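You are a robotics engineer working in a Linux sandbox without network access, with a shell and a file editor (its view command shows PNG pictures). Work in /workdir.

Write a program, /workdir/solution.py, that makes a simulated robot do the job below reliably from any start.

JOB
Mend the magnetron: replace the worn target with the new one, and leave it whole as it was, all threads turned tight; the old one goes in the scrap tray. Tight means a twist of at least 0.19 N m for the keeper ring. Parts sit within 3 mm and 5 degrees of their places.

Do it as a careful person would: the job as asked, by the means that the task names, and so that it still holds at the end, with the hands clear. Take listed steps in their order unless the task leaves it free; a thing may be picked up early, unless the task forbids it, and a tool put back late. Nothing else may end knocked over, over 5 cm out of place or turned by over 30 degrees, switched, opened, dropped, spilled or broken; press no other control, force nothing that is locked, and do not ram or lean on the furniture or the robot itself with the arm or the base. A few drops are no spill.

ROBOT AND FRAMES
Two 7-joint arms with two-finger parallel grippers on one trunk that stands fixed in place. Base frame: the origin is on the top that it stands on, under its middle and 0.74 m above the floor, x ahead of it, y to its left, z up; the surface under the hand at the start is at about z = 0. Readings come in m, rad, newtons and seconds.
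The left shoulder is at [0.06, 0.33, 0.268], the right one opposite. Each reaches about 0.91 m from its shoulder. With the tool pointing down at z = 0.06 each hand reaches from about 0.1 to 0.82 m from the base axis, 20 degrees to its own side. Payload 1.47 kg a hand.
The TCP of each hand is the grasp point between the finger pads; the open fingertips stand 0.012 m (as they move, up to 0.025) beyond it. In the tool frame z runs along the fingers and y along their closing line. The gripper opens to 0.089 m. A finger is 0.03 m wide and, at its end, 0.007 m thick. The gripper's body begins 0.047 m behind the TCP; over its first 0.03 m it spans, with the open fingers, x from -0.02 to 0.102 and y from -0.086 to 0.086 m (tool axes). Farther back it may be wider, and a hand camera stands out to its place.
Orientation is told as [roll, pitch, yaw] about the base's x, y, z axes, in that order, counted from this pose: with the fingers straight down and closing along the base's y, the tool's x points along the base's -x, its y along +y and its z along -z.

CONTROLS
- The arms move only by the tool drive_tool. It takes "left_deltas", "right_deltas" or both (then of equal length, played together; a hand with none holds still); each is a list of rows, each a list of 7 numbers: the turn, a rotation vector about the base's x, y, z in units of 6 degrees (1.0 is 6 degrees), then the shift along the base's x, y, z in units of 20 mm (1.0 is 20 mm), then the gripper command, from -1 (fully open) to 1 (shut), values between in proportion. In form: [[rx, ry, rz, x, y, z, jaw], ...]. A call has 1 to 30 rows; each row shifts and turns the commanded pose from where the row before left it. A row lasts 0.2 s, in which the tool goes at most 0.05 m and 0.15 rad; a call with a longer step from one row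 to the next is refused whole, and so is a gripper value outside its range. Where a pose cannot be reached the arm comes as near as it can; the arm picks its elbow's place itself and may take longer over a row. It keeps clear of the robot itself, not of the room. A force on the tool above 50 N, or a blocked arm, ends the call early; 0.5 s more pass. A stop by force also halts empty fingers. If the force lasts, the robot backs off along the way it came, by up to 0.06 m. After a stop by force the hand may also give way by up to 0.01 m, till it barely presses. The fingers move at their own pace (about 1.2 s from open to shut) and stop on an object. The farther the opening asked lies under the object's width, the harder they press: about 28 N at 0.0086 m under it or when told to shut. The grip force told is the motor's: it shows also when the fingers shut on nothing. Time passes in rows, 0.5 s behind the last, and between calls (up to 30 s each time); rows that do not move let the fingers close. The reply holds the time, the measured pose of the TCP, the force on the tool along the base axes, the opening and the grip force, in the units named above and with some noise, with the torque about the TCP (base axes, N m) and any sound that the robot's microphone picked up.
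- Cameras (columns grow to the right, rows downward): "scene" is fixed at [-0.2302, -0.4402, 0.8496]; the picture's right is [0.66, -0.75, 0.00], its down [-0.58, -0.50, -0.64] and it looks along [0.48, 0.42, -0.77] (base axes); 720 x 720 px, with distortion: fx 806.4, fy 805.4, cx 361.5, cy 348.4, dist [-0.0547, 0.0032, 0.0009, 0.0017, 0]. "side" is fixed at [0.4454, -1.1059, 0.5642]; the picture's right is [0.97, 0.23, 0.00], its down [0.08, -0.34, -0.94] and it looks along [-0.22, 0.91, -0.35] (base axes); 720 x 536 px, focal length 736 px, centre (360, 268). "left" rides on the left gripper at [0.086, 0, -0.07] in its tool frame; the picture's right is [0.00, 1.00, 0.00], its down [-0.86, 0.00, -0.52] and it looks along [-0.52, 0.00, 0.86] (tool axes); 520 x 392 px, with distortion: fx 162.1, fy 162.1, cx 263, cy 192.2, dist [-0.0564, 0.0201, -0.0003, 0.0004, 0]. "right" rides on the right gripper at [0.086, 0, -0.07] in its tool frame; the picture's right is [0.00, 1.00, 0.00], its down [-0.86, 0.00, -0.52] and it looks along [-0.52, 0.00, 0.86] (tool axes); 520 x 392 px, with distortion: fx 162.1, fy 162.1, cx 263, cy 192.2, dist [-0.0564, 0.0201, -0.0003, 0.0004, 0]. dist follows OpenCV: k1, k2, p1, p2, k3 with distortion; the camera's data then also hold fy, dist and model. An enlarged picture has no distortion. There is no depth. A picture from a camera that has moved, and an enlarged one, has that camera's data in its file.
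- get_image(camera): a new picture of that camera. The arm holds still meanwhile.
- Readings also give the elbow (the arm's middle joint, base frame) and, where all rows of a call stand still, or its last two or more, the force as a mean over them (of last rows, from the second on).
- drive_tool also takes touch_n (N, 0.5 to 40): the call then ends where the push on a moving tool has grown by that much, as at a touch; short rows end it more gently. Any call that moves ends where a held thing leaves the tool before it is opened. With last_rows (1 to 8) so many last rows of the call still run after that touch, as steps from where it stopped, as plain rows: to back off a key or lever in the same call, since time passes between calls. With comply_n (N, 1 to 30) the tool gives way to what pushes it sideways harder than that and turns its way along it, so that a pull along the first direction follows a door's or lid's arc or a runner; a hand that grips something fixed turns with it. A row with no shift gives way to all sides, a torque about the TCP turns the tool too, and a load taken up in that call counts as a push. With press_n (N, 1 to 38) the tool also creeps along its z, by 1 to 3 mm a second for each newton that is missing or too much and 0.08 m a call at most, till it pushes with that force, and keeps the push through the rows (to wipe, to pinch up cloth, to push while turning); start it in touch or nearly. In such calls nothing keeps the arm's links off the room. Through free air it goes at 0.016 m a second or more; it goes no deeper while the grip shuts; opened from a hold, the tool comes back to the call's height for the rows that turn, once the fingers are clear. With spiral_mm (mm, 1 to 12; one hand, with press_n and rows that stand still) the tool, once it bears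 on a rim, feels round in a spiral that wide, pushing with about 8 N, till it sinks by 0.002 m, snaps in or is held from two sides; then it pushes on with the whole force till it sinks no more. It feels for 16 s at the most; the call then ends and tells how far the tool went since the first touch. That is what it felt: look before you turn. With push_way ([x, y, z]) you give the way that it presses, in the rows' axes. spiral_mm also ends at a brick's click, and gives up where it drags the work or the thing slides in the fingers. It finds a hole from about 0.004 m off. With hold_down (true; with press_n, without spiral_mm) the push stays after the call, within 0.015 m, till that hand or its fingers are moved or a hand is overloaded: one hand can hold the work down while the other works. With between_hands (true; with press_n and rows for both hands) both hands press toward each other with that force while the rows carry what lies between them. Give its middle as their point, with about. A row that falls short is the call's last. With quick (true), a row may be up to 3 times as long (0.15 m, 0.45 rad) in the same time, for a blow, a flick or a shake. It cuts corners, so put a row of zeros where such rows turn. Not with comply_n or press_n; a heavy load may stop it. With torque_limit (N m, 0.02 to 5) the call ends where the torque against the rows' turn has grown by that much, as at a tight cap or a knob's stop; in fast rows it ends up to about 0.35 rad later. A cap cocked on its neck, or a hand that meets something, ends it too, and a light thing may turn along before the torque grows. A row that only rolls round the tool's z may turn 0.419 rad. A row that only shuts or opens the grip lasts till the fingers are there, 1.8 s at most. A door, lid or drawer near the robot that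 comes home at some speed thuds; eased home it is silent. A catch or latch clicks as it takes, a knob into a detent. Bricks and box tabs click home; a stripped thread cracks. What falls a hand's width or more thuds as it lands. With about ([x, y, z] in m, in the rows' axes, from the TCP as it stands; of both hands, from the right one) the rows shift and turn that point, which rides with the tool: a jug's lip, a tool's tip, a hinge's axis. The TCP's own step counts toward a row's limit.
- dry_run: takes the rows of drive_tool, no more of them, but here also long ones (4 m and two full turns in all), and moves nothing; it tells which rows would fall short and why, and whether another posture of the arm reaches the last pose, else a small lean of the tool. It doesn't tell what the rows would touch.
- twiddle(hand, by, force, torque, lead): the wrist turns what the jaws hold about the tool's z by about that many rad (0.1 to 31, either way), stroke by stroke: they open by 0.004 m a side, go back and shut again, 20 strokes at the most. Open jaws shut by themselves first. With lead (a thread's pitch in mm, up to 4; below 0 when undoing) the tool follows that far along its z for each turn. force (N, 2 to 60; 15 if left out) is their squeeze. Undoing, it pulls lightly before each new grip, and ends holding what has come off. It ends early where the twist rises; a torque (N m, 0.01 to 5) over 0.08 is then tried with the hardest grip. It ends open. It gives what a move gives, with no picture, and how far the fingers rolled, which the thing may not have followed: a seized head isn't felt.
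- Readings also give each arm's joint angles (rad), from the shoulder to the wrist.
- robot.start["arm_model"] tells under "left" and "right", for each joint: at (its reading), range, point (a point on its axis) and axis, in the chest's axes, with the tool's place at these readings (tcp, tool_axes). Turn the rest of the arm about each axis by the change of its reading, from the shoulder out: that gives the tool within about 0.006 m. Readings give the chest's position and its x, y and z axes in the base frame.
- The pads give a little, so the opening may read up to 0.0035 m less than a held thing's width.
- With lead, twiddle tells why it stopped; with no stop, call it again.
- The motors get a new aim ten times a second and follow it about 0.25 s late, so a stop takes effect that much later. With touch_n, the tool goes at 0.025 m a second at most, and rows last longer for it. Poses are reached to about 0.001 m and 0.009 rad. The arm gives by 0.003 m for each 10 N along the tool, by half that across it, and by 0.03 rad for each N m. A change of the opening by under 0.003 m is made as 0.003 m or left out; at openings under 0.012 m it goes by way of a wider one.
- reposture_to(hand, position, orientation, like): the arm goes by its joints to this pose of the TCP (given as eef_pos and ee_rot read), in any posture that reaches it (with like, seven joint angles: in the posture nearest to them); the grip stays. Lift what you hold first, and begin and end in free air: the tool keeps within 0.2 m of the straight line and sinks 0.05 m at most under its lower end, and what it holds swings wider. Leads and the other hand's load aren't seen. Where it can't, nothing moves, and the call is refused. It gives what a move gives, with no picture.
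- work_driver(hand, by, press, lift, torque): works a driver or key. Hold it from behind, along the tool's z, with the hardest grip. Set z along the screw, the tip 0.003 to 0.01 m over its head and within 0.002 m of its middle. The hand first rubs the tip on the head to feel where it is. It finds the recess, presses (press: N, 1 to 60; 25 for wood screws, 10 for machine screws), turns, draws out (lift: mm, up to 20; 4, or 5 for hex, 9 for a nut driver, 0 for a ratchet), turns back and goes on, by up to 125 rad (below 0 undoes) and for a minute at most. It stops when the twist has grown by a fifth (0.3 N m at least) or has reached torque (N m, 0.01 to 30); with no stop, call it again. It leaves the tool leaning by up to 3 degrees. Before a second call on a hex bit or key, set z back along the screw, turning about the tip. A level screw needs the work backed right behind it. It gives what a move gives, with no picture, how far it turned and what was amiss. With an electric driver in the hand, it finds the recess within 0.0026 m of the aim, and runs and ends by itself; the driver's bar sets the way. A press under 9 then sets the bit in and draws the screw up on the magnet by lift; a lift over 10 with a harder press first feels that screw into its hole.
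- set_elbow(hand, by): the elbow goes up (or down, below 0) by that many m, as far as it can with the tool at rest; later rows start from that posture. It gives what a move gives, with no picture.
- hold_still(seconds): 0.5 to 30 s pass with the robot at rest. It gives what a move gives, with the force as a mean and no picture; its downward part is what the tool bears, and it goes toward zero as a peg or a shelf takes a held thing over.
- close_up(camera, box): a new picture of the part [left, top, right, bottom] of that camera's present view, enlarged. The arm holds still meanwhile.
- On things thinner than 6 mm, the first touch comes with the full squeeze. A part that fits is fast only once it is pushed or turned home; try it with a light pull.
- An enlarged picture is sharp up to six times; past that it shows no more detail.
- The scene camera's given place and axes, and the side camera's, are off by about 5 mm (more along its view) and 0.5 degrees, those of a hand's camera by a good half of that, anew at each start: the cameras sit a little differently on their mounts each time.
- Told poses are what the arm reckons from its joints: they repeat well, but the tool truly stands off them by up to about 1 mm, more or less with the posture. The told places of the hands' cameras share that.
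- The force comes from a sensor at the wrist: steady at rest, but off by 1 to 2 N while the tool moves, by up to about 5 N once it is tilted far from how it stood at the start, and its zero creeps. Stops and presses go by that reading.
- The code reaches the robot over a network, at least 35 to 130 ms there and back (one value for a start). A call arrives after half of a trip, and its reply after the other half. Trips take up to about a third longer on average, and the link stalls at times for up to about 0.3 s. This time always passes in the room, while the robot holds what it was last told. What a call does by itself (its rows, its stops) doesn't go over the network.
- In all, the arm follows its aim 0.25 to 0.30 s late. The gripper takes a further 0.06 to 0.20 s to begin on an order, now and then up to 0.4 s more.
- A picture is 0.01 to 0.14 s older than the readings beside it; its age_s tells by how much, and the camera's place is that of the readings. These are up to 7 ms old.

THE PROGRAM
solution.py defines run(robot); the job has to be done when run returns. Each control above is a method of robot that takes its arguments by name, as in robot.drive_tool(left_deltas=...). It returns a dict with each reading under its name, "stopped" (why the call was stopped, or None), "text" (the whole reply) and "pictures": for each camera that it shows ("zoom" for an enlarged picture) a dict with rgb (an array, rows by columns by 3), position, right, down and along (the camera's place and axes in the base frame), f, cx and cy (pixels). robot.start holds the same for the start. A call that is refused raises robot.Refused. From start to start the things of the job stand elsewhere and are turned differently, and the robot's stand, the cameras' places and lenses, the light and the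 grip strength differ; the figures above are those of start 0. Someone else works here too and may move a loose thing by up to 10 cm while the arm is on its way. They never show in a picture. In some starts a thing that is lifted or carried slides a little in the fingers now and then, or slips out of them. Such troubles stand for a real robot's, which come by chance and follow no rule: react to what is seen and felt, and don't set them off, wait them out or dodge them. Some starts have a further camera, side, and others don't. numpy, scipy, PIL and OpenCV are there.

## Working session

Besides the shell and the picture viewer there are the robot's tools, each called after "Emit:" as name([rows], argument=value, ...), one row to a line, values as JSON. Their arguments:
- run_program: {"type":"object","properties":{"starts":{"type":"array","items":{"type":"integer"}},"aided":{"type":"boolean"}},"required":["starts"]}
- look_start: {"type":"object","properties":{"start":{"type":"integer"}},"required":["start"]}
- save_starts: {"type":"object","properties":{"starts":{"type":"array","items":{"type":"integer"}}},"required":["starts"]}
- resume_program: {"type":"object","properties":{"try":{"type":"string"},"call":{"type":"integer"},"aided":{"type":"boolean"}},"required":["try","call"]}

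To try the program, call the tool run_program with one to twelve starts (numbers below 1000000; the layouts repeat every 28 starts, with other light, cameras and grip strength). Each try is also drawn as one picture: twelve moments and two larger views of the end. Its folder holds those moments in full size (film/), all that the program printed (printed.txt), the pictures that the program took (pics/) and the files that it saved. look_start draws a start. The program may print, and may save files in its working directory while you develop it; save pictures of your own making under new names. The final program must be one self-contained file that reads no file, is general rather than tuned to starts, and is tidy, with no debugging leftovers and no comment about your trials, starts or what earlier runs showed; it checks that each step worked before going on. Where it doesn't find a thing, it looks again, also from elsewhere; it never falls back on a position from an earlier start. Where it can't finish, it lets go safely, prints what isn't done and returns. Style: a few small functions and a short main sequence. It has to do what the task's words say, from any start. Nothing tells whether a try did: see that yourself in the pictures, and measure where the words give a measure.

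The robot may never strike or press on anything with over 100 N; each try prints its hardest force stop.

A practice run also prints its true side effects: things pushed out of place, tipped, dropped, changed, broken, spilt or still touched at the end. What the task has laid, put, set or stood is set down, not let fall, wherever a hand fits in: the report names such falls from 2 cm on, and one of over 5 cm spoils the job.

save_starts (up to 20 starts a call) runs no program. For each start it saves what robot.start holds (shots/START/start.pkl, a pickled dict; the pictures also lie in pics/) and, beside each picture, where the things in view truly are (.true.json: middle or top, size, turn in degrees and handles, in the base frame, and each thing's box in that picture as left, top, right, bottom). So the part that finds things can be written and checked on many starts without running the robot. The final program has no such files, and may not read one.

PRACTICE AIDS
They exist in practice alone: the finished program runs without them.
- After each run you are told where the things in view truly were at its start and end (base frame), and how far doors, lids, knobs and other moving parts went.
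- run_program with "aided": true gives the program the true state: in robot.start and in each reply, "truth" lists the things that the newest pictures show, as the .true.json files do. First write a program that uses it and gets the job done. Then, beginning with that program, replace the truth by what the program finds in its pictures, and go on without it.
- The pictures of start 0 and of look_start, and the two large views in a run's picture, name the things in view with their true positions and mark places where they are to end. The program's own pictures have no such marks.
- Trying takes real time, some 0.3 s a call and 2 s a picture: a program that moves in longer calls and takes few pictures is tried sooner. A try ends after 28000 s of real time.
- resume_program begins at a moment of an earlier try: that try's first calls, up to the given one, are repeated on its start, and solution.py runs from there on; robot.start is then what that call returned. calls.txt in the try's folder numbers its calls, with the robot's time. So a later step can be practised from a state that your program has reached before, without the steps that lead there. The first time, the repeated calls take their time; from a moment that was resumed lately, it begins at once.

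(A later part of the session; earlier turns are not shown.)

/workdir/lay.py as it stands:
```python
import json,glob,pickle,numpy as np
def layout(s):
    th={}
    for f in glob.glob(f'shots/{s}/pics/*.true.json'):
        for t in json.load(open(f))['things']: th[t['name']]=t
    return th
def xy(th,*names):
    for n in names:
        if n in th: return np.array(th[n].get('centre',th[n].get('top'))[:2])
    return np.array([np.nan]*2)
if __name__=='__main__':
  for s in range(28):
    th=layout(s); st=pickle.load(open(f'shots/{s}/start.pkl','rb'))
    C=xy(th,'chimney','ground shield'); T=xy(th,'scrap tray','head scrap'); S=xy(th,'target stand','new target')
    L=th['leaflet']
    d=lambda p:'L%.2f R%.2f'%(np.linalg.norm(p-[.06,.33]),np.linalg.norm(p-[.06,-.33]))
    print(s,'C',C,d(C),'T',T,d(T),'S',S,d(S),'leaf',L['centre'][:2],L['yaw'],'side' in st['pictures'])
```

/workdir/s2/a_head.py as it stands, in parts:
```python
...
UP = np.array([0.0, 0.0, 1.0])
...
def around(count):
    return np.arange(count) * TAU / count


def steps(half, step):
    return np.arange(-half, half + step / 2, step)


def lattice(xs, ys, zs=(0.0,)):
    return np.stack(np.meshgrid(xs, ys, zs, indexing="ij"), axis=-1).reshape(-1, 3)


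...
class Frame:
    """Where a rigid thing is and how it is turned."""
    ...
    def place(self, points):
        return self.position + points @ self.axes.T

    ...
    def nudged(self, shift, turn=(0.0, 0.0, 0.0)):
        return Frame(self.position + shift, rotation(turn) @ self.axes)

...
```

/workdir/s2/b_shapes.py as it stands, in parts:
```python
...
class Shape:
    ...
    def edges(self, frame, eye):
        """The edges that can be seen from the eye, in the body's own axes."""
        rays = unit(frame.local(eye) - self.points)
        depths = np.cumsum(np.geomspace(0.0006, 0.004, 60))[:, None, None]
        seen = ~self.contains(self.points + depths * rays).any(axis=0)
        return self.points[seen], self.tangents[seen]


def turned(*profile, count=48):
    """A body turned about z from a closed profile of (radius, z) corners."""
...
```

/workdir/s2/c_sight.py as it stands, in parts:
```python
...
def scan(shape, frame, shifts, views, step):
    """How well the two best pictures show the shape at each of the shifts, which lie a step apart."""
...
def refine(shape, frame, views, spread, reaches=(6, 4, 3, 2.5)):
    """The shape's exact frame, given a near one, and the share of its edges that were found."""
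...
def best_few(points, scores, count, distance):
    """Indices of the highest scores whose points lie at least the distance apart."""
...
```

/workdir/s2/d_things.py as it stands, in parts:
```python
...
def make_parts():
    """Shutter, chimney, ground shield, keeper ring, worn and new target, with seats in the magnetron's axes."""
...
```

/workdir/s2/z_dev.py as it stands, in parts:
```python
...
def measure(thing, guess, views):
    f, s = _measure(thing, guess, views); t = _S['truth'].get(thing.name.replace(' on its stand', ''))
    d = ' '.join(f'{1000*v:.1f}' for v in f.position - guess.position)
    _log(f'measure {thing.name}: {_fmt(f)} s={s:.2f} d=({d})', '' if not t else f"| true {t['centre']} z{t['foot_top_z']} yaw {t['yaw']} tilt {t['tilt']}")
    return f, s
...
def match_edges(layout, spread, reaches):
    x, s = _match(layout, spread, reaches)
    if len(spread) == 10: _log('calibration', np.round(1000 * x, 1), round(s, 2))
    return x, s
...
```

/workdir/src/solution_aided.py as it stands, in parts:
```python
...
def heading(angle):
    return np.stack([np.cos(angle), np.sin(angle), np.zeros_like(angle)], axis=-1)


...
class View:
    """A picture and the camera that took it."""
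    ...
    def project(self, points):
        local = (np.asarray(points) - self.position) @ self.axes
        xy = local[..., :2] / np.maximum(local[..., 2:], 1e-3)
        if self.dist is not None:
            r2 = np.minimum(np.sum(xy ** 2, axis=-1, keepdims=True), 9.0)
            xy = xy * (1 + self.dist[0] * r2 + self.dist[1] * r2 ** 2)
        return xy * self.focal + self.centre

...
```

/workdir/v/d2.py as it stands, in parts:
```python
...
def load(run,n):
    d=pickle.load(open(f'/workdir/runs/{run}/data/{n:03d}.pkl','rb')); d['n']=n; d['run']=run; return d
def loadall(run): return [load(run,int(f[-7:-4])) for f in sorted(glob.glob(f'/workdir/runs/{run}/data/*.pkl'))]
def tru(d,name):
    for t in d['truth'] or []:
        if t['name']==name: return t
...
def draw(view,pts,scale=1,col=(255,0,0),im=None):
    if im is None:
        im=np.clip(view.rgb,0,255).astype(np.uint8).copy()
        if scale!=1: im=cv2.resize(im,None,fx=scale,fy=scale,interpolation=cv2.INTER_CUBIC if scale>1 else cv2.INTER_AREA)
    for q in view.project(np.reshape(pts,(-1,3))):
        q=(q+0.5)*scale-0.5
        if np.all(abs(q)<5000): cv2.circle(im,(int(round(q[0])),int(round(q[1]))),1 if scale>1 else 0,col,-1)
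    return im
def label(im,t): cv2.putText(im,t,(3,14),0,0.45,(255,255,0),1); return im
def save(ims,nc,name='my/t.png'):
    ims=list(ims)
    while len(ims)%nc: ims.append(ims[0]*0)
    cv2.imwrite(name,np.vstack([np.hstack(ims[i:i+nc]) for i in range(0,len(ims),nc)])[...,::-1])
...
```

```bash
cd /workdir; for s in 2 5 6; do echo "--- $s"; awk '/== press_on shutter/{f=1} f' runs/018_start$s/log.txt | grep -E "^measure|^!!|snap|pop|thud|release$|press_n" | cut -c1-170 | head -34; done
```

```text
--- 2
measure shutter: [210.3 -252.3 -0.2] tilt 0.2 turn 90.3 s=0.60 d=(0.1 -0.3 -0.0) | true [0.209, -0.212, 0.015] z[0.0, 0.03] yaw -90.0 tilt 0
measure shutter: [209.5 -252.7 33.0] tilt 0.2 turn 90.3 s=0.61 d=(-0.0 0.2 0.3) | true [0.208, -0.213, 0.048] z[0.033, 0.063] yaw -90.0 tilt 0
measure shutter: [210.5 -85.4 124.4] tilt 0.3 turn 89.7 s=0.62 d=(-0.5 -0.3 -0.1) | true [0.21, -0.045, 0.14] z[0.124, 0.155] yaw -91.0 tilt 0
measure shutter: [207.8 -85.0 98.3] tilt 0.1 turn 87.6 s=0.59 d=(-3.0 0.8 -4.0) | true [0.21, -0.045, 0.116] z[0.099, 0.133] yaw -90.0 tilt 2
measure shutter: [208.0 -85.0 98.4] tilt 0.1 turn 87.8 s=0.59 d=(0.2 -0.0 0.1) | true [0.21, -0.045, 0.116] z[0.099, 0.133] yaw -90.0 tilt 2
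!! confirm_seated Mishap it does not sit in its place
!! fit Mishap it does not sit in its place
!! press_on Mishap it does not sit in its place
measure shutter: [207.7 -85.0 97.8] tilt 0.1 turn 87.5 s=0.58 d=(-0.3 -0.0 -0.5) | true [0.21, -0.045, 0.116] z[0.099, 0.133] yaw -90.0 tilt 2
measure shutter: [210.3 -85.8 128.2] tilt 0.1 turn 89.8 s=0.63 d=(3.0 -1.6 4.4) | true [0.21, -0.045, 0.143] z[0.128, 0.158] yaw -90.0 tilt 0
measure shutter: [210.5 -84.5 124.7] tilt 0.2 turn 89.7 s=0.61 d=(-0.2 0.6 -0.3) | true [0.21, -0.044, 0.14] z[0.125, 0.155] yaw -90.0 tilt 0
measure shutter: [208.1 -85.2 98.2] tilt 0.2 turn 88.1 s=0.59 d=(-2.6 0.5 -4.1) | true [0.21, -0.045, 0.116] z[0.099, 0.133] yaw -90.0 tilt 2
measure shutter: [207.8 -85.3 97.7] tilt 0.2 turn 88.0 s=0.56 d=(-0.3 -0.1 -0.5) | true [0.21, -0.045, 0.116] z[0.099, 0.133] yaw -90.0 tilt 2
!! confirm_seated Mishap it does not sit in its place
!! fit Mishap it does not sit in its place
!! press_on Mishap it does not sit in its place
measure shutter: [207.8 -85.0 97.8] tilt 0.2 turn 87.8 s=0.59 d=(-0.0 0.3 0.2) | true [0.21, -0.045, 0.116] z[0.099, 0.133] yaw -90.0 tilt 2
measure shutter: [210.5 -85.1 127.8] tilt 0.4 turn 89.7 s=0.64 d=(2.5 -0.7 4.2) | true [0.21, -0.045, 0.143] z[0.128, 0.158] yaw -90.0 tilt 0
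measure shutter: [210.8 -85.5 125.0] tilt 0.2 turn 89.5 s=0.62 d=(0.0 -0.1 -0.0) | true [0.21, -0.045, 0.14] z[0.124, 0.156] yaw -90.0 tilt 1
measure shutter: [208.1 -85.2 98.2] tilt 0.1 turn 88.4 s=0.64 d=(-2.1 0.4 -4.1) | true [0.21, -0.045, 0.116] z[0.099, 0.133] yaw -90.0 tilt 2
measure shutter: [208.2 -85.2 98.5] tilt 0.1 turn 88.3 s=0.61 d=(0.1 0.0 0.2) | true [0.21, -0.045, 0.116] z[0.099, 0.133] yaw -90.0 tilt 2
!! confirm_seated Mishap it does not sit in its place
!! fit Mishap it does not sit in its place
!! press_on Mishap it does not sit in its place
measure shutter: [207.9 -85.0 98.0] tilt 0.1 turn 88.2 s=0.62 d=(-0.3 0.2 -0.4) | true [0.21, -0.045, 0.116] z[0.099, 0.133] yaw -90.0 tilt 2
measure shutter: [210.5 -85.6 128.2] tilt 0.1 turn 90.5 s=0.60 d=(2.3 -0.9 4.2) | true [0.209, -0.045, 0.143] z[0.128, 0.159] yaw -89.0 tilt 0
measure shutter: [211.1 -84.5 124.7] tilt 0.1 turn 89.8 s=0.65 d=(0.2 0.2 -0.3) | true [0.211, -0.044, 0.14] z[0.124, 0.155] yaw -90.0 tilt 0
measure shutter: [207.9 -85.2 98.0] tilt 0.1 turn 88.2 s=0.65 d=(-2.5 0.6 -4.3) | true [0.21, -0.045, 0.116] z[0.099, 0.133] yaw -90.0 tilt 2
measure shutter: [208.0 -85.2 98.0] tilt 0.1 turn 88.1 s=0.63 d=(0.1 0.1 0.0) | true [0.21, -0.045, 0.116] z[0.099, 0.133] yaw -90.0 tilt 2
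!! confirm_seated Mishap it does not sit in its place
!! fit Mishap it does not sit in its place
!! press_on Mishap it does not sit in its place
measure shutter: [207.9 -84.9 98.3] tilt 0.1 turn 87.9 s=0.61 d=(-0.1 0.3 0.2) | true [0.21, -0.045, 0.116] z[0.099, 0.133] yaw -90.0 tilt 2
measure shutter: [210.5 -85.1 127.0] tilt 0.1 turn 90.1 s=0.60 d=(2.8 -0.7 4.0) | true [0.21, -0.045, 0.142] z[0.127, 0.157] yaw -90.0 tilt 0
--- 5
measure shutter: [195.6 -2.4 -0.3] tilt 0.1 turn 90.5 s=0.71 d=(-0.1 -0.2 0.2) | true [0.196, 0.037, 0.015] z[0.0, 0.03] yaw -90.0 tilt 0
measure shutter: [195.3 -2.5 32.4] tilt 0.4 turn 90.6 s=0.66 d=(-0.4 0.1 -0.4) | true [0.196, 0.037, 0.048] z[0.033, 0.064] yaw -90.0 tilt 0
measure shutter: [259.7 163.7 124.3] tilt 0.2 turn 90.4 s=0.61 d=(0.6 -0.4 0.2) | true [0.261, 0.204, 0.14] z[0.125, 0.155] yaw -90.0 tilt 0
measure shutter: [256.9 164.6 98.7] tilt 0.1 turn 88.3 s=0.63 d=(-2.8 0.5 -3.0) | true [0.261, 0.205, 0.116] z[0.099, 0.133] yaw -91.0 tilt 2
measure shutter: [257.0 164.6 98.9] tilt 0.1 turn 88.3 s=0.64 d=(0.0 -0.0 0.2) | true [0.261, 0.205, 0.116] z[0.099, 0.133] yaw -91.0 tilt 2
!! confirm_seated Mishap it does not sit in its place
!! fit Mishap it does not sit in its place
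!! press_on Mishap it does not sit in its place
measure shutter: [256.3 164.4 97.9] tilt 0.1 turn 88.1 s=0.66 d=(-0.6 -0.2 -0.9) | true [0.261, 0.205, 0.116] z[0.099, 0.133] yaw -91.0 tilt 2
measure shutter: [257.8 164.6 126.1] tilt 0.4 turn 89.9 s=0.66 d=(2.6 -0.4 3.4) | true [0.259, 0.205, 0.142] z[0.126, 0.157] yaw -90.0 tilt 0
measure shutter: [259.0 164.1 124.3] tilt 0.1 turn 90.4 s=0.65 d=(-0.4 -0.1 0.1) | true [0.26, 0.204, 0.14] z[0.125, 0.155] yaw -90.0 tilt 0
   #482 742.5 drive 2 p=[0.2563, 0.1645, 0.142] r=[0.003, 0.019, 3.126] F=[0.3, 0.9, 0.9] T=[-0.04, 0.02, 0.0] w=0.0221 g=28.1 press_n=8 spiral_mm=3 push_way=[0, 0, -1] t
measure shutter: [256.8 164.5 98.6] tilt 0.7 turn 89.7 s=0.55 d=(-1.5 0.4 -3.2) | true [0.26, 0.205, 0.116] z[0.099, 0.133] yaw -90.0 tilt 2
measure shutter: [256.8 164.5 98.5] tilt 0.7 turn 89.8 s=0.58 d=(0.0 0.0 -0.0) | true [0.26, 0.205, 0.116] z[0.099, 0.133] yaw -90.0 tilt 2
!! confirm_seated Mishap it does not sit in its place
!! fit Mishap it does not sit in its place
!! press_on Mishap it does not sit in its place
measure shutter: [256.2 164.6 98.1] tilt 0.7 turn 89.5 s=0.67 d=(-0.6 0.0 -0.4) | true [0.26, 0.205, 0.116] z[0.099, 0.133] yaw -90.0 tilt 2
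measure shutter: [258.2 164.7 126.0] tilt 0.6 turn 90.4 s=0.53 d=(2.7 -0.6 3.4) | true [0.26, 0.205, 0.141] z[0.126, 0.157] yaw -90.0 tilt 0
measure shutter: [259.2 164.5 124.4] tilt 0.1 turn 90.3 s=0.55 d=(0.3 0.2 0.3) | true [0.261, 0.205, 0.14] z[0.125, 0.155] yaw -90.0 tilt 0
   #504 771.0 drive 2 p=[0.2566, 0.1647, 0.142] r=[0.003, 0.002, -3.135] F=[0.3, 0.6, 1.0] T=[0.01, 0.05, 0.01] w=0.0221 g=28.1 press_n=8 spiral_mm=3 push_way=[0, 0, -1] 
measure shutter: [256.3 164.7 98.4] tilt 0.8 turn 89.6 s=0.66 d=(-2.6 -0.1 -3.3) | true [0.259, 0.205, 0.116] z[0.099, 0.133] yaw -90.0 tilt 2
measure shutter: [256.4 164.7 98.5] tilt 0.8 turn 89.5 s=0.65 d=(0.0 -0.0 0.1) | true [0.259, 0.205, 0.116] z[0.099, 0.133] yaw -90.0 tilt 2
!! confirm_seated Mishap it does not sit in its place
!! fit Mishap it does not sit in its place
!! press_on Mishap it does not sit in its place
measure shutter: [256.4 164.4 98.2] tilt 0.8 turn 89.6 s=0.61 d=(-0.0 -0.3 -0.3) | true [0.259, 0.205, 0.116] z[0.099, 0.133] yaw -90.0 tilt 2
measure shutter: [258.2 164.7 126.3] tilt 0.7 turn 90.7 s=0.51 d=(2.7 -0.3 3.5) | true [0.259, 0.205, 0.142] z[0.127, 0.157] yaw -90.0 tilt 0
measure shutter: [259.4 164.3 124.2] tilt 0.2 turn 90.3 s=0.58 d=(0.3 0.0 -0.3) | true [0.261, 0.205, 0.14] z[0.125, 0.155] yaw -90.0 tilt 1
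measure shutter: [255.7 164.9 97.0] tilt 0.2 turn 88.6 s=0.61 d=(-3.2 0.7 -4.6) | true [0.26, 0.205, 0.116] z[0.099, 0.133] yaw -90.0 tilt 2
measure shutter: [256.0 164.8 97.3] tilt 0.2 turn 88.8 s=0.60 d=(0.3 -0.0 0.3) | true [0.26, 0.205, 0.116] z[0.099, 0.133] yaw -90.0 tilt 2
!! confirm_seated Mishap it does not sit in its place
!! fit Mishap it does not sit in its place
!! press_on Mishap it does not sit in its place
--- 6
measure shutter: [245.1 -2.5 -0.7] tilt 0.0 turn 89.9 s=0.70 d=(-0.3 0.1 0.1) | true [0.245, 0.038, 0.015] z[0.0, 0.03] yaw -90.0 tilt 0
measure shutter: [244.8 -2.9 32.9] tilt 0.1 turn 89.9 s=0.66 d=(0.3 0.4 0.0) | true [0.245, 0.038, 0.048] z[0.033, 0.063] yaw -90.0 tilt 0
measure shutter: [259.6 164.6 124.3] tilt 0.0 turn 89.7 s=0.57 d=(-0.2 -0.2 -0.1) | true [0.26, 0.205, 0.14] z[0.125, 0.155] yaw -90.0 tilt 0
measure shutter: [257.9 164.2 98.3] tilt 0.0 turn 87.9 s=0.63 d=(-2.6 0.2 -3.5) | true [0.261, 0.205, 0.116] z[0.099, 0.133] yaw -91.0 tilt 2
measure shutter: [257.9 164.3 98.2] tilt 0.0 turn 88.0 s=0.64 d=(0.1 0.1 -0.0) | true [0.261, 0.205, 0.116] z[0.099, 0.133] yaw -91.0 tilt 2
!! confirm_seated Mishap it does not sit in its place
!! fit Mishap it does not sit in its place
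!! press_on Mishap it does not sit in its place
measure shutter: [257.8 164.3 98.1] tilt 0.0 turn 87.9 s=0.62 d=(-0.1 0.1 -0.1) | true [0.261, 0.205, 0.116] z[0.099, 0.133] yaw -91.0 tilt 2
measure shutter: [259.5 164.6 125.7] tilt 0.1 turn 89.4 s=0.62 d=(2.4 -0.1 3.6) | true [0.26, 0.205, 0.141] z[0.126, 0.156] yaw -90.0 tilt 0
measure shutter: [260.4 164.2 123.9] tilt 0.1 turn 89.9 s=0.58 d=(0.1 -0.1 -0.5) | true [0.26, 0.205, 0.14] z[0.124, 0.155] yaw -90.0 tilt 0
measure shutter: [258.0 164.7 98.6] tilt 0.1 turn 88.8 s=0.61 d=(-2.1 0.8 -3.1) | true [0.26, 0.205, 0.116] z[0.099, 0.133] yaw -90.0 tilt 2
measure shutter: [257.7 164.5 98.1] tilt 0.1 turn 88.8 s=0.61 d=(-0.3 -0.2 -0.4) | true [0.26, 0.205, 0.116] z[0.099, 0.133] yaw -90.0 tilt 2
!! confirm_seated Mishap it does not sit in its place
!! fit Mishap it does not sit in its place
!! press_on Mishap it does not sit in its place
measure shutter: [257.8 164.3 98.2] tilt 0.1 turn 88.7 s=0.65 d=(0.1 -0.2 0.0) | true [0.26, 0.205, 0.116] z[0.099, 0.133] yaw -90.0 tilt 2
!! close_on Mishap the fingers did not get round it
!! pick Mishap the fingers did not get round it
!! fit Mishap the fingers did not get round it
!! press_on Mishap the fingers did not get round it
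measure shutter: [258.0 164.0 98.2] tilt 0.1 turn 88.7 s=0.63 d=(0.2 -0.4 0.0) | true [0.26, 0.205, 0.116] z[0.099, 0.133] yaw -90.0 tilt 2
measure shutter: [260.5 163.7 126.1] tilt 0.2 turn 89.4 s=0.58 d=(2.5 0.0 4.0) | true [0.261, 0.204, 0.141] z[0.126, 0.157] yaw -91.0 tilt 0
measure shutter: [259.5 164.5 123.4] tilt 0.1 turn 89.9 s=0.59 d=(-0.4 0.3 -0.3) | true [0.259, 0.205, 0.139] z[0.124, 0.154] yaw -90.0 tilt 0
measure shutter: [258.1 164.8 98.5] tilt 0.1 turn 88.4 s=0.63 d=(-2.0 0.3 -3.3) | true [0.26, 0.205, 0.116] z[0.099, 0.133] yaw -90.0 tilt 2
measure shutter: [257.9 164.8 98.3] tilt 0.1 turn 88.3 s=0.61 d=(-0.2 -0.1 -0.2) | true [0.26, 0.205, 0.116] z[0.099, 0.133] yaw -90.0 tilt 2
!! confirm_seated Mishap it does not sit in its place
!! fit Mishap it does not sit in its place
!! press_on Mishap it does not sit in its place
measure shutter: [257.7 164.4 98.1] tilt 0.1 turn 88.4 s=0.62 d=(-0.2 -0.4 -0.1) | true [0.26, 0.205, 0.116] z[0.099, 0.133] yaw -90.0 tilt 2
measure shutter: [258.8 164.7 125.1] tilt 0.2 turn 89.4 s=0.61 d=(2.4 -0.2 3.5) | true [0.259, 0.205, 0.141] z[0.125, 0.156] yaw -90.0 tilt 0
measure shutter: [259.5 164.2 123.6] tilt 0.2 turn 90.0 s=0.63 d=(-0.3 -0.1 -0.5) | true [0.26, 0.205, 0.139] z[0.124, 0.155] yaw -90.0 tilt 0
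measure shutter: [258.0 164.4 98.6] tilt 0.2 turn 88.6 s=0.60 d=(-1.6 0.2 -3.2) | true [0.26, 0.205, 0.116] z[0.099, 0.133] yaw -90.0 tilt 2
measure shutter: [257.6 164.8 98.0] tilt 0.2 turn 88.7 s=0.60 d=(-0.4 0.5 -0.6) | true [0.26, 0.205, 0.116] z[0.099, 0.133] yaw -90.0 tilt 2
```

```bash
cd /workdir && for s in 0 9 1 3 6 8 2 5; do echo "--- $s"; awk '/== fit new target/{f=1} /== screw_on/{f=0} f' runs/018_start$s/log.txt | grep -E "^measure|^!! fit|thud|press_n|stopped| pic " | cut -c1-150 | tail -n +5 | grep -v "^$" | awk '/ pic /{p=$3; next} {print p, $0}' | head -12; done
```

```text
--- 0
38 measure new target: [209.2 -20.5 78.5] tilt 0.1 turn -0.1 s=0.71 d=(-0.1 -0.2 0.0) | true [0.209, -0.021, 0.082] z[0.078, 0.085] yaw -67.0 tilt 0
38    #264 394.1 drive 9 p=[0.2103, -0.0205, 0.0857] r=[0.0, -0.002, 1.918] F=[0.2, 0.4, 0.5] T=[-0.05, 0.06, -0.01] w=0.038 g=27.3 touch_n=4 stopped in 
39 measure new target: [209.6 -19.4 60.5] tilt 2.3 turn -0.1 s=0.77 d=(-0.4 1.3 -0.4) | true [0.21, -0.02, 0.063] z[0.06, 0.066] yaw -66.0 tilt 0
40 measure new target: [209.9 -21.6 62.4] tilt 2.3 turn -0.1 s=0.62 d=(0.3 -2.2 1.9) | true [0.21, -0.02, 0.063] z[0.06, 0.066] yaw -66.0 tilt 0
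40 !! fit Mishap it does not sit in its place
41 measure new target: [210.1 -22.9 64.2] tilt 2.3 turn -0.1 s=0.59 d=(0.2 -1.3 1.8) | true [0.21, -0.02, 0.063] z[0.06, 0.066] yaw -66.0 tilt 0
42 measure new target: [209.9 -19.2 72.1] tilt 0.6 turn -0.1 s=0.81 d=(-0.6 3.9 -4.6) | true [0.21, -0.02, 0.076] z[0.073, 0.079] yaw -66.0 tilt 0
43 measure new target: [209.0 -20.4 74.6] tilt 0.2 turn -0.1 s=0.87 d=(-0.2 -0.1 0.3) | true [0.209, -0.021, 0.078] z[0.075, 0.082] yaw -66.0 tilt 1
43    #285 414.6 drive 9 p=[0.2101, -0.0244, 0.0869] r=[0.004, 0.012, 1.742] F=[0.5, 0.6, 0.3] T=[-0.05, 0.05, -0.01] w=0.038 g=27.5 touch_n=4 stopped in
44 measure new target: [208.5 -21.3 60.1] tilt 2.5 turn -0.1 s=0.90 d=(-0.3 -0.5 -0.9) | true [0.209, -0.022, 0.064] z[0.06, 0.068] yaw -66.0 tilt 2
45 measure new target: [208.4 -21.2 60.1] tilt 2.5 turn -0.1 s=0.90 d=(-0.1 0.0 -0.0) | true [0.209, -0.022, 0.064] z[0.06, 0.068] yaw -66.0 tilt 2
--- 9
38 measure new target: [259.8 131.1 78.0] tilt 0.2 turn -0.5 s=0.78 d=(-0.4 0.2 0.1) | true [0.26, 0.13, 0.082] z[0.078, 0.085] yaw -85.0 tilt 0
38    #276 427.4 drive 9 p=[0.26, 0.1299, 0.0859] r=[-0.007, 0.0, 1.908] F=[-0.3, 0.2, -0.3] T=[0.0, 0.04, 0.01] w=0.038 g=26.8 touch_n=4 stopped in row 
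39 measure new target: [260.8 129.8 60.4] tilt 0.2 turn -0.5 s=0.57 d=(0.5 -0.5 0.1) | true [0.26, 0.13, 0.063] z[0.06, 0.066] yaw -83.0 tilt 0
40 measure new target: [260.5 129.3 61.7] tilt 3.2 turn -0.5 s=0.68 d=(-0.3 -0.6 1.2) | true [0.26, 0.13, 0.063] z[0.06, 0.066] yaw -83.0 tilt 0
40 !! fit Mishap it does not sit in its place
41 measure new target: [261.3 127.3 63.9] tilt 3.2 turn -0.5 s=0.72 d=(0.8 -2.0 2.2) | true [0.26, 0.13, 0.063] z[0.06, 0.066] yaw -83.0 tilt 0
42 measure new target: [261.1 131.0 71.2] tilt 0.5 turn -0.5 s=0.84 d=(-0.8 3.4 -4.7) | true [0.261, 0.13, 0.075] z[0.072, 0.078] yaw -83.0 tilt 0
43 measure new target: [260.3 130.3 73.9] tilt 0.1 turn -0.5 s=0.83 d=(-0.0 -0.0 -0.1) | true [0.26, 0.129, 0.078] z[0.074, 0.081] yaw -83.0 tilt 1
43    #295 446.5 drive 9 p=[0.2608, 0.1271, 0.0861] r=[-0.005, 0.009, 1.906] F=[-0.2, 0.7, 0.0] T=[-0.06, 0.01, 0.02] w=0.038 g=26.8 touch_n=4 stopped in
44 measure new target: [260.2 130.1 59.9] tilt 0.1 turn -0.5 s=0.81 d=(-0.1 -0.4 -0.5) | true [0.26, 0.13, 0.063] z[0.06, 0.066] yaw -83.0 tilt 0
45 measure new target: [260.3 130.1 60.0] tilt 0.1 turn -0.5 s=0.78 d=(0.1 0.0 0.1) | true [0.26, 0.13, 0.063] z[0.06, 0.066] yaw -83.0 tilt 0
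--- 1
38 measure new target: [210.1 -20.5 78.5] tilt 0.4 turn -0.0 s=0.81 d=(-0.7 -0.3 -0.4) | true [0.21, -0.02, 0.081] z[0.078, 0.085] yaw -102.0 tilt 1
38    #261 415.9 drive 9 p=[0.2104, -0.0207, 0.0865] r=[-0.001, 0.0, 1.74] F=[-0.1, -0.1, 0.1] T=[-0.02, -0.02, 0.0] w=0.0381 g=27.2 touch_n=4 stopped in
39 measure new target: [211.0 -22.4 63.3] tilt 2.3 turn -0.1 s=0.76 d=(0.9 -1.4 2.3) | true [0.21, -0.02, 0.063] z[0.06, 0.066] yaw -103.0 tilt 0
40 measure new target: [211.0 -22.4 63.4] tilt 2.3 turn -0.1 s=0.74 d=(-0.0 -0.0 0.0) | true [0.21, -0.02, 0.063] z[0.06, 0.066] yaw -103.0 tilt 0
40 !! fit Mishap it does not sit in its place
41 measure new target: [208.2 -21.5 63.9] tilt 2.3 turn -0.1 s=0.71 d=(-2.8 0.9 0.6) | true [0.21, -0.02, 0.063] z[0.06, 0.066] yaw -103.0 tilt 0
42 measure new target: [210.1 -19.7 71.9] tilt 0.5 turn -0.1 s=0.83 d=(2.3 2.1 -4.2) | true [0.209, -0.02, 0.075] z[0.072, 0.079] yaw -103.0 tilt 0
43 measure new target: [210.5 -20.7 74.9] tilt 0.3 turn -0.2 s=0.81 d=(-0.2 -0.2 0.5) | true [0.21, -0.021, 0.078] z[0.075, 0.082] yaw -103.0 tilt 0
43    #286 445.0 drive 9 p=[0.2088, -0.022, 0.0868] r=[-0.005, 0.005, 0.695] F=[0.3, 0.2, 0.3] T=[0.05, 0.06, -0.02] w=0.0381 g=26.6 touch_n=4 stopped in
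44 measure new target: [210.4 -21.1 60.5] tilt 0.3 turn -0.1 s=0.68 d=(-0.5 -0.6 -0.6) | true [0.21, -0.02, 0.063] z[0.06, 0.066] yaw -103.0 tilt 0
45 measure new target: [210.3 -21.1 60.8] tilt 0.3 turn -0.1 s=0.62 d=(-0.0 0.0 0.2) | true [0.21, -0.02, 0.063] z[0.06, 0.066] yaw -103.0 tilt 0
--- 3
38 measure new target: [210.5 -19.0 77.0] tilt 0.0 turn -0.0 s=0.68 d=(-0.1 1.8 -1.7) | true [0.21, -0.02, 0.081] z[0.078, 0.084] yaw -113.0 tilt 0
38    #260 418.3 drive 9 p=[0.2103, -0.0238, 0.0862] r=[0.005, -0.002, 1.572] F=[-0.1, -0.3, 0.6] T=[0.03, 0.0, -0.01] w=0.0375 g=27.8 touch_n=4 stopped 
39 measure new target: [209.7 -20.5 59.9] tilt 0.0 turn -0.0 s=0.59 d=(-0.8 0.4 -1.2) | true [0.21, -0.02, 0.063] z[0.06, 0.066] yaw -114.0 tilt 0
40 measure new target: [210.3 -23.7 64.0] tilt 2.6 turn 0.0 s=0.65 d=(0.6 -3.2 4.1) | true [0.21, -0.02, 0.063] z[0.06, 0.066] yaw -114.0 tilt 0
40 !! fit Mishap it does not sit in its place
41 measure new target: [209.7 -23.5 63.8] tilt 2.6 turn 0.0 s=0.59 d=(-0.5 0.2 -0.2) | true [0.21, -0.02, 0.063] z[0.06, 0.066] yaw -114.0 tilt 0
42 measure new target: [210.6 -19.6 72.7] tilt 1.0 turn -0.0 s=0.80 d=(1.0 4.0 -4.4) | true [0.21, -0.02, 0.076] z[0.073, 0.08] yaw -114.0 tilt 0
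43 measure new target: [210.2 -21.4 75.1] tilt 0.2 turn -0.1 s=0.81 d=(-0.1 -0.3 0.1) | true [0.21, -0.022, 0.079] z[0.075, 0.082] yaw -114.0 tilt 1
43    #281 441.2 drive 9 p=[0.2097, -0.024, 0.0868] r=[0.007, 0.019, 1.396] F=[0.4, -0.2, -0.2] T=[0.08, 0.07, 0.0] w=0.0381 g=27.9 touch_n=4 stopped in 
44 measure new target: [210.4 -21.6 61.2] tilt 0.2 turn -0.1 s=0.77 d=(0.0 -0.3 0.1) | true [0.21, -0.02, 0.063] z[0.06, 0.066] yaw -114.0 tilt 0
45 measure new target: [210.4 -20.6 59.2] tilt 0.2 turn -0.1 s=0.68 d=(0.1 1.0 -2.0) | true [0.21, -0.02, 0.063] z[0.06, 0.066] yaw -114.0 tilt 0
--- 6
38 measure new target: [259.7 232.1 77.6] tilt 0.0 turn -0.0 s=0.64 d=(-1.3 1.9 -1.4) | true [0.26, 0.23, 0.083] z[0.079, 0.086] yaw -115.0 tilt 0
38    #275 420.1 drive 9 p=[0.262, 0.2265, 0.0864] r=[-0.004, -0.084, 2.095] F=[0.3, -0.2, 0.6] T=[0.06, 0.09, 0.02] w=0.0381 g=28.1 touch_n=4 stopped in
39 measure new target: [260.1 230.2 58.1] tilt 0.1 turn -0.1 s=0.70 d=(-0.1 -0.3 -2.4) | true [0.261, 0.229, 0.064] z[0.06, 0.068] yaw -115.0 tilt 2
40 measure new target: [260.1 230.1 58.2] tilt 0.1 turn -0.1 s=0.65 d=(0.0 -0.1 0.0) | true [0.261, 0.229, 0.064] z[0.06, 0.068] yaw -115.0 tilt 2
--- 8
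38 measure new target: [209.8 -20.4 78.3] tilt 0.2 turn 0.0 s=0.72 d=(-0.2 0.1 -0.6) | true [0.21, -0.02, 0.081] z[0.078, 0.085] yaw -52.0 tilt 0
38    #273 407.8 drive 9 p=[0.2111, -0.0201, 0.0862] r=[-0.002, -0.002, 1.918] F=[0.5, 0.1, 0.1] T=[0.02, 0.07, 0.0] w=0.0378 g=27.9 touch_n=4 stopped in
39 measure new target: [209.8 -20.4 60.6] tilt 0.2 turn 0.0 s=0.68 d=(-1.0 0.1 -0.5) | true [0.21, -0.02, 0.063] z[0.06, 0.066] yaw -52.0 tilt 0
40 measure new target: [209.8 -20.4 60.7] tilt 0.2 turn 0.0 s=0.64 d=(0.0 -0.0 0.1) | true [0.21, -0.02, 0.063] z[0.06, 0.066] yaw -52.0 tilt 0
--- 2
38 measure new target: [210.8 -19.9 79.2] tilt 0.1 turn -0.1 s=0.70 d=(0.2 -0.2 0.2) | true [0.21, -0.021, 0.082] z[0.079, 0.085] yaw -68.0 tilt 0
38    #286 423.8 drive 8 p=[0.2116, -0.021, 0.0854] r=[0.0, 0.002, 2.091] F=[0.6, 0.1, 0.3] T=[-0.03, 0.06, 0.02] w=0.0375 g=27.1 touch_n=4 stopped in ro
39 measure new target: [210.3 -19.6 60.8] tilt 0.1 turn -0.1 s=0.68 d=(-1.0 0.9 -0.3) | true [0.21, -0.02, 0.063] z[0.06, 0.066] yaw -71.0 tilt 0
40 measure new target: [210.2 -19.6 60.8] tilt 0.1 turn -0.1 s=0.71 d=(-0.1 0.1 -0.1) | true [0.21, -0.02, 0.063] z[0.06, 0.066] yaw -71.0 tilt 0
--- 5
38 measure new target: [258.6 229.5 98.2] tilt 0.1 turn 0.4 s=0.59 d=(-0.4 0.2 0.0) | true [0.26, 0.23, 0.101] z[0.098, 0.105] yaw -123.0 tilt 0
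38    #279 447.1 drive 18 p=[0.2598, 0.2299, 0.0854] r=[-0.005, 0.007, 2.452] F=[0.4, -0.4, 1.4] T=[0.0, 0.09, 0.0] w=0.0375 g=28.1 touch_n=4 stopped in 
39 measure new target: [258.9 229.0 60.9] tilt 0.1 turn 0.4 s=0.75 d=(-0.4 -0.7 0.4) | true [0.26, 0.23, 0.063] z[0.06, 0.066] yaw -127.0 tilt 0
40 measure new target: [258.3 229.1 60.2] tilt 0.1 turn 0.4 s=0.65 d=(-0.6 0.1 -0.7) | true [0.26, 0.23, 0.063] z[0.06, 0.066] yaw -127.0 tilt 0
```

```bash
cd /workdir && cat show.py; cat v/d2.py | head -60
```

```text
# python show.py run ncols height n1 n2 a-b ...
import sys,glob,pickle,numpy as np,cv2
run=glob.glob(f'runs/{sys.argv[1]}*')[0]; nc=int(sys.argv[2]); h=int(sys.argv[3]); ns=[]
for a in sys.argv[4:]:
    if '-' in a: x,y=map(int,a.split('-')); ns+=range(x,y+1)
    else: ns.append(int(a))
ims=[]
for n in ns:
    d=pickle.load(open(f'{run}/data/{n:03d}.pkl','rb')); im=np.array(d['picture']['rgb']).astype(np.uint8)
    im=cv2.resize(im,(int(520*h/392),h),interpolation=cv2.INTER_AREA if h<392 else cv2.INTER_CUBIC)
    cv2.putText(im,f"{n} {d['tag']}",(3,14),0,0.45,(255,255,0),1); ims.append(im)
while len(ims)%nc: ims.append(ims[0]*0)
cv2.imwrite('my/t.png',np.vstack([np.hstack(ims[i:i+nc]) for i in range(0,len(ims),nc)])[...,::-1])
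import glob,pickle,sys,json,os
sys.path.insert(0,'/workdir'); os.chdir('/workdir')
for _f in os.environ.get('MODS','a_head b_shapes c_sight').split(): exec(compile(open(f'/workdir/s2/{_f}.py').read(),_f,'exec'))
import lay
np.set_printoptions(suppress=True,linewidth=170)
RUNS=['012_start1','013_start5','013_start2','013_start8']+[f'016_start{s}' for s in (0,2,5,6,7,8,9,21,23,26)]
def load(run,n):
    d=pickle.load(open(f'/workdir/runs/{run}/data/{n:03d}.pkl','rb')); d['n']=n; d['run']=run; return d
def loadall(run): return [load(run,int(f[-7:-4])) for f in sorted(glob.glob(f'/workdir/runs/{run}/data/*.pkl'))]
def tru(d,name):
    for t in d['truth'] or []:
        if t['name']==name: return t
def centre_of(run): return np.append(lay.xy(lay.layout(int(run.split('start')[1]) % 28), 'chimney', 'ground shield'), 0)
def draw(view,pts,scale=1,col=(255,0,0),im=None):
    if im is None:
        im=np.clip(view.rgb,0,255).astype(np.uint8).copy()
        if scale!=1: im=cv2.resize(im,None,fx=scale,fy=scale,interpolation=cv2.INTER_CUBIC if scale>1 else cv2.INTER_AREA)
    for q in view.project(np.reshape(pts,(-1,3))):
        q=(q+0.5)*scale-0.5
        if np.all(abs(q)<5000): cv2.circle(im,(int(round(q[0])),int(round(q[1]))),1 if scale>1 else 0,col,-1)
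    return im
def label(im,t): cv2.putText(im,t,(3,14),0,0.45,(255,255,0),1); return im
def save(ims,nc,name='my/t.png'):
    ims=list(ims)
    while len(ims)%nc: ims.append(ims[0]*0)
    cv2.imwrite(name,np.vstack([np.hstack(ims[i:i+nc]) for i in range(0,len(ims),nc)])[...,::-1])
def ortho(v,c,half,res):
    g=np.arange(-half,half,res); P=np.stack(np.meshgrid(c[0]-g,c[1]-g,[c[2]],indexing='ij'),-1)[:,:,0]
    return sample(v.rgb,v.project(P)).astype(np.uint8)
```

```bash
cd /workdir && cat > v/nt1.py <<'EOF'
import os; os.environ['MODS']='a_head b_shapes c_sight d_things'
exec(open('/workdir/v/d2.py').read())
ims=[]
for run,n in [('018_start0',36),('018_start3',38),('018_start6',38),('018_start0',39),('018_start3',40),('018_start6',40)]:
    d=load(run,n); v=View(d['picture'],d['mount_error']); print(v.rgb.shape,v.focal,d['tag'])
    ims.append(label(np.clip(v.rgb,0,255).astype(np.uint8).copy(),f"{run} {n}"))
save(ims,3)
EOF
python v/nt1.py
```

```text
(392, 520, 3) [849.4 849.4] fit new target pick approach
(392, 520, 3) [664.8 664.8] fit new target put check_hold
(392, 520, 3) [683.8 683.8] fit new target put check_hold
(392, 520, 3) [879.4 879.4] fit new target put release
(392, 520, 3) [861.4 861.4] fit new target confirm_seated
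(392, 520, 3) [887.3 887.3] fit new target confirm_seated
```

View /workdir/my/t.png

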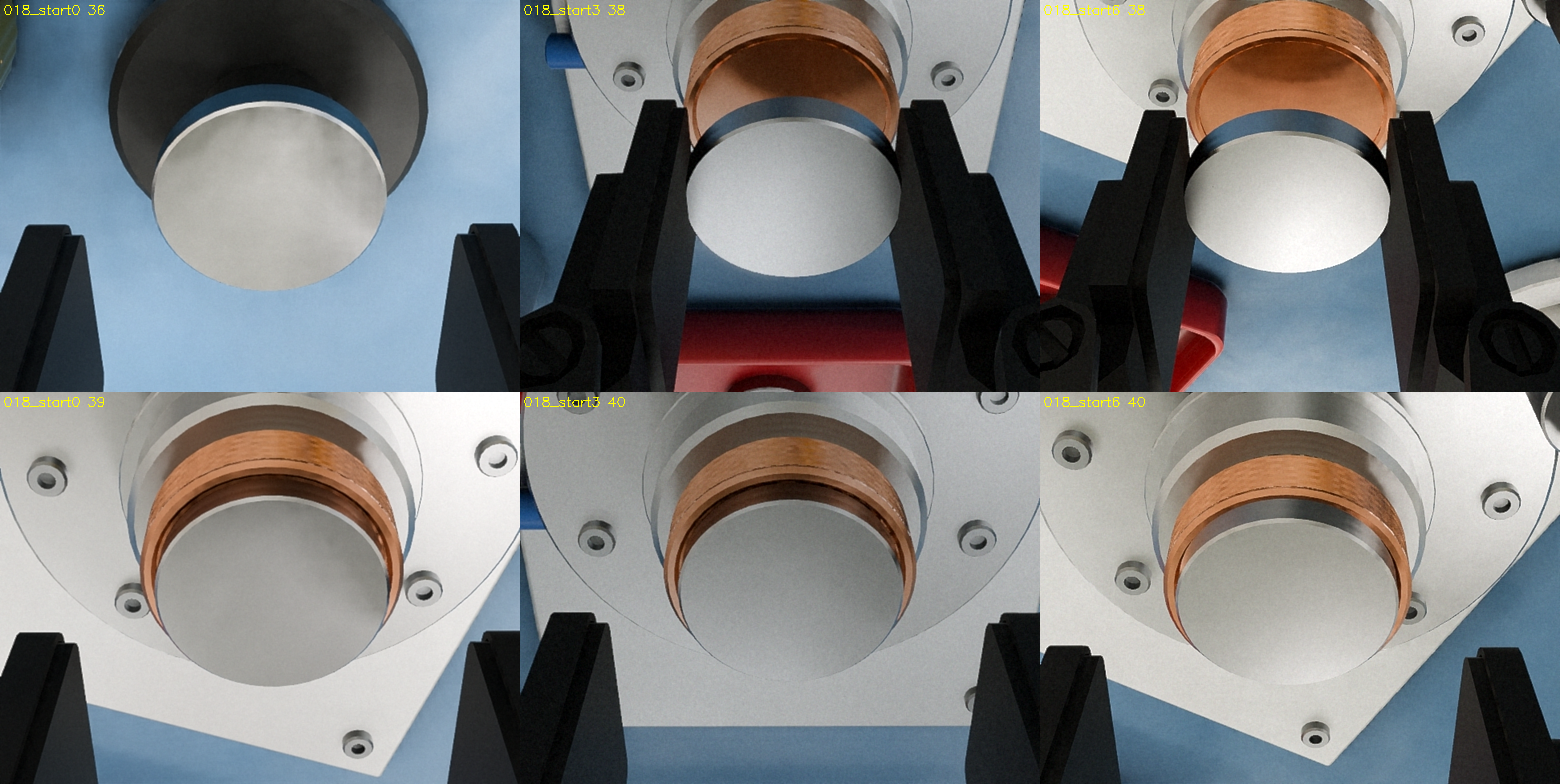

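```bash
cd /workdir && cat > v/nt2.py <<'EOF'
import os; os.environ['MODS']='a_head b_shapes c_sight d_things'
exec(open('/workdir/v/d2.py').read())
runs=[f'018_start{s}' for s in (0,1,2,3,5,6,8,9)]+['017_start7','017_start9']
def shape(p): # mm
    rt,ro,zc,zb=p
    return turned((0,zb),(ro,zb),(ro,zc),(rt,6.0),(0,6.0))
p0=np.array([18.5,19.0,5.5,0.3])
data=[]
for run in runs:
    for d in loadall(run):
        if d['tag']=='fit new target pick approach':
            v=View(d['picture'],d['mount_error']); t=tru(d,'new target')
            if t['foot_top_z'][0]>0.03: continue
            g=Frame(np.array([*t['centre'][:2],0.026]))
            f,s=refine(shape(p0),g,[v],[0.002,0.002,0,0,0,0],(8,6,4,3,2.5,2))
            data.append((v,f)); print(run,d['n'],np.round(1000*(f.position-g.position),1),round(s,2))
S=shape(p0); 
vis=[]
for v,f in data:
    pts,tan=S.edges(f,v.camera.position); idx=[np.argmin(np.linalg.norm(S.points-q,axis=1)) for q in pts]; vis.append(np.array(idx))
ang=heading(around(48))
def pts_of(p):
    rt,ro,zc,zb=p
    return np.vstack([(r*ang+z*UP)/1000 for r,z in ((ro,zb),(ro,zc),(rt,6.0))])
def layout(x):
    P=pts_of(p0+x[:4])
    return [(v,f.nudged(np.array([*x[4+2*k:6+2*k],0])).place(P[i]),S.tangents[i]) for k,((v,f),i) in enumerate(zip(data,vis))]
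x,s=match_edges(layout,np.array([0.3]*4+[0.001]*2*len(data)),(3,2.5,2,2,2))
print(p0+x[:4],s)
ims=[]
for (v,P,T) in layout(x)[:4]:
    im=draw(v,P,2); c=v.project(P).mean(0)*2; im=im[max(0,int(c[1])-260):,max(0,int(c[0])-300):][:520,:600]; ims.append(cv2.resize(im,(600,520)))
save(ims,2)
EOF
python v/nt2.py
```

```text
018_start0 36 [0.1 0.5 0. ] 0.75
018_start1 36 [ 0.5 -0.3  0. ] 0.58
018_start2 36 [0.6 0.  0. ] 0.5
018_start3 36 [ 0.6 -0.7  0. ] 0.55
018_start5 36 [-0.6  0.4  0. ] 0.55
018_start6 36 [ 0.8 -0.6  0. ] 0.68
018_start8 36 [ 0.3 -0.1  0. ] 0.44
018_start9 36 [ 0.2 -0.1  0. ] 0.9
017_start7 36 [ 0.7 -0.2  0. ] 0.61
017_start9 36 [ 0.1 -0.   0. ] 0.67
[18.66137055 19.18469589  5.34530073  0.002121  ] 0.8373287671232876
```

```bash
cd /workdir && sed -i 's/(rt,6.0),(0,6.0)/(rt,6.35),(0,6.35)/; s/(rt,6.0))/(rt,6.35))/; s/p0=np.array(\[18.5,19.0,5.5,0.3\])/p0=np.array([18.6,19.12,5.75,0.3])/' v/nt2.py && python v/nt2.py | tail -11 && cat > v/nt3.py <<'EOF'
import os; os.environ['MODS']='a_head b_shapes c_sight d_things'
exec(open('/workdir/v/d2.py').read())
runs=[f'018_start{s}' for s in (0,1,2,3,5,6,8,9)]+['017_start7','017_start9']
T=make_parts()[-1]; T.shape=turned((0,0),(19.13,0.35),(19.13,5.72),(18.61,6.35),(0,6.35))
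def fm(f,s,g): return f"{np.round(1000*(f.position-g.position),1)} t{np.degrees(f.tilt):.1f} s{s:.2f}"
for run in runs:
    for d in loadall(run):
        if d['tag'] in ('fit new target put release','fit new target put check_hold'):
            v=View(d['picture'],d['mount_error']); t=tru(d,'new target')
            seat='release' in d['tag']
            g=Frame(np.array([*t['centre'][:2],0.06 if seat else t['centre'][2]-0.0032]))
            shifts=lattice(steps(0.005,0.001),steps(0.005,0.001))
            sc=scan(T.shape,g,shifts,[v],0.001)-4*np.linalg.norm(shifts,axis=1)
            f,s=max((refine(T.shape,g.nudged(shifts[k]),[v],[0.002,0.002,0,0,0,0],(4,3,2.5)) for k in best_few(shifts,sc,3,0.0018)),key=lambda a:a[1])
            f2,s2=measure(T,g,[v])
            print(run[2:],d['n'],'seat' if seat else 'hand','tilt',t['tilt'],'| plane',fm(f,s,g),'| free',fm(f2,s2,g))
EOF
python v/nt3.py
```

```text
018_start0 36 [0.1 0.5 0. ] 0.87
018_start1 36 [ 0.6 -0.3  0. ] 0.9
018_start2 36 [0.6 0.1 0. ] 0.83
018_start3 36 [ 0.7 -0.7  0. ] 0.88
018_start5 36 [-0.7  0.4  0. ] 0.83
018_start6 36 [ 0.8 -0.6  0. ] 0.89
018_start8 36 [ 0.3 -0.1  0. ] 0.58
018_start9 36 [ 0.2 -0.1  0. ] 0.75
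017_start7 36 [ 0.7 -0.2  0. ] 0.9
017_start9 36 [ 0.1 -0.   0. ] 0.9
[18.60379688 19.12587412  5.69643035  0.37024001] 0.8331907613344739
8_start0 38 hand tilt 0 | plane [0.3 0.3 0. ] t0.0 s0.72 | free [ 0.2  0.7 -0.5] t0.0 s0.81
8_start0 39 seat tilt 0 | plane [-0.  -0.2  0. ] t0.0 s0.44 | free [ 0.4 -1.7  2.9] t0.0 s0.76
8_start0 43 hand tilt 1 | plane [0.1 0.5 0. ] t0.0 s0.81 | free [0.1 0.5 0. ] t0.0 s0.82
8_start0 44 seat tilt 2 | plane [-0.7  0.7  0. ] t0.0 s0.53 | free [-0.3 -0.1  1.4] t3.0 s0.77
8_start1 38 hand tilt 1 | plane [-0.1  0.   0. ] t0.0 s0.59 | free [ 0.1 -0.7  1. ] t0.0 s0.80
8_start1 39 seat tilt 0 | plane [0.3 0.3 0. ] t0.0 s0.76 | free [ 0.4 -0.1  0.6] t0.0 s0.81
8_start1 43 hand tilt 0 | plane [0.7 0.4 0. ] t0.0 s0.86 | free [0.5 0.3 0.3] t0.0 s0.87
8_start1 44 seat tilt 0 | plane [ 0.6 -0.5  0. ] t0.0 s0.65 | free [-0.7 -1.1  1.7] t0.0 s0.58
8_start2 38 hand tilt 0 | plane [0.5 1.5 0. ] t0.0 s0.65 | free [0.6 1.3 0.2] t0.0 s0.72
8_start2 39 seat tilt 0 | plane [0.9 1.3 0. ] t0.0 s0.36 | free [ 2.  -2.4  5.1] t3.5 s0.71
8_start3 38 hand tilt 0 | plane [ 0.5 -0.5  0. ] t0.0 s0.58 | free [ 0.6 -1.   0.7] t0.0 s0.80
8_start3 39 seat tilt 0 | plane [ 0.7 -1.   0. ] t0.0 s0.41 | free [-0.5 -2.   1.5] t0.0 s0.51
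8_start3 43 hand tilt 1 | plane [0.1 0.1 0. ] t0.0 s0.64 | free [ 0.1  0.5 -0.5] t0.0 s0.72
8_start3 44 seat tilt 0 | plane [ 0.5 -0.8  0. ] t0.0 s0.53 | free [ 0.3 -1.6  1.4] t0.0 s0.67
8_start5 38 hand tilt 0 | plane [-1.5 -0.3  0. ] t0.0 s0.72 | free [-1.2 -0.6  0.5] t0.0 s0.79
8_start5 39 seat tilt 0 | plane [-1.6 -0.5  0. ] t0.0 s0.72 | free [-1.2 -1.   1. ] t0.0 s0.69
8_start6 38 hand tilt 0 | plane [ 1.2 -0.4  0. ] t0.0 s0.57 | free [ 0.7  0.2 -0.7] t0.0 s0.80
8_start6 39 seat tilt 2 | plane [-0.3  0.1  0. ] t0.0 s0.49 | free [ 0.1 -0.5  0.1] t0.0 s0.61
8_start8 38 hand tilt 0 | plane [-0.4 -0.   0. ] t0.0 s0.56 | free [-0.2 -0.5  0.8] t0.0 s0.74
8_start8 39 seat tilt 0 | plane [-0.5  0.1  0. ] t0.0 s0.74 | free [-0.4 -0.1  0.4] t0.0 s0.81
8_start9 38 hand tilt 0 | plane [-0.1  0.4  0. ] t0.0 s0.56 | free [-0.2  1.1 -0.9] t0.0 s0.80
8_start9 39 seat tilt 0 | plane [0.2 0.4 0. ] t0.0 s0.86 | free [ 0.2  0.6 -0.4] t0.0 s0.88
8_start9 43 hand tilt 1 | plane [0.9 0.4 0. ] t0.0 s0.46 | free [ 0.3  1.4 -1. ] t0.0 s0.83
8_start9 44 seat tilt 0 | plane [0.2 0.2 0. ] t0.0 s0.81 | free [ 0.1  0.3 -0.2] t0.0 s0.74
7_start7 38 hand tilt 0 | plane [ 0.7 -1.   0. ] t0.0 s0.81 | free [ 0.8 -0.8  0.3] t0.0 s0.79
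7_start7 39 seat tilt 0 | plane [ 0.4 -0.8  0. ] t0.0 s0.64 | free [ 0.5 -0.5  0.7] t0.0 s0.80
7_start9 38 hand tilt 0 | plane [0.1 0.1 0. ] t0.0 s0.77 | free [ 0.   0.3 -0.3] t0.0 s0.79
7_start9 39 seat tilt 0 | plane [0.1 0.8 0. ] t0.0 s0.69 | free [0.2 0.5 0.6] t0.0 s0.76
7_start9 43 hand tilt 1 | plane [0.3 0.8 0. ] t0.0 s0.64 | free [-0.1  1.2 -0.8] t0.0 s0.88
7_start9 44 seat tilt 0 | plane [0.1 0.2 0. ] t0.0 s0.79 | free [ 0.3 -0.   0.4] t0.0 s0.78
```

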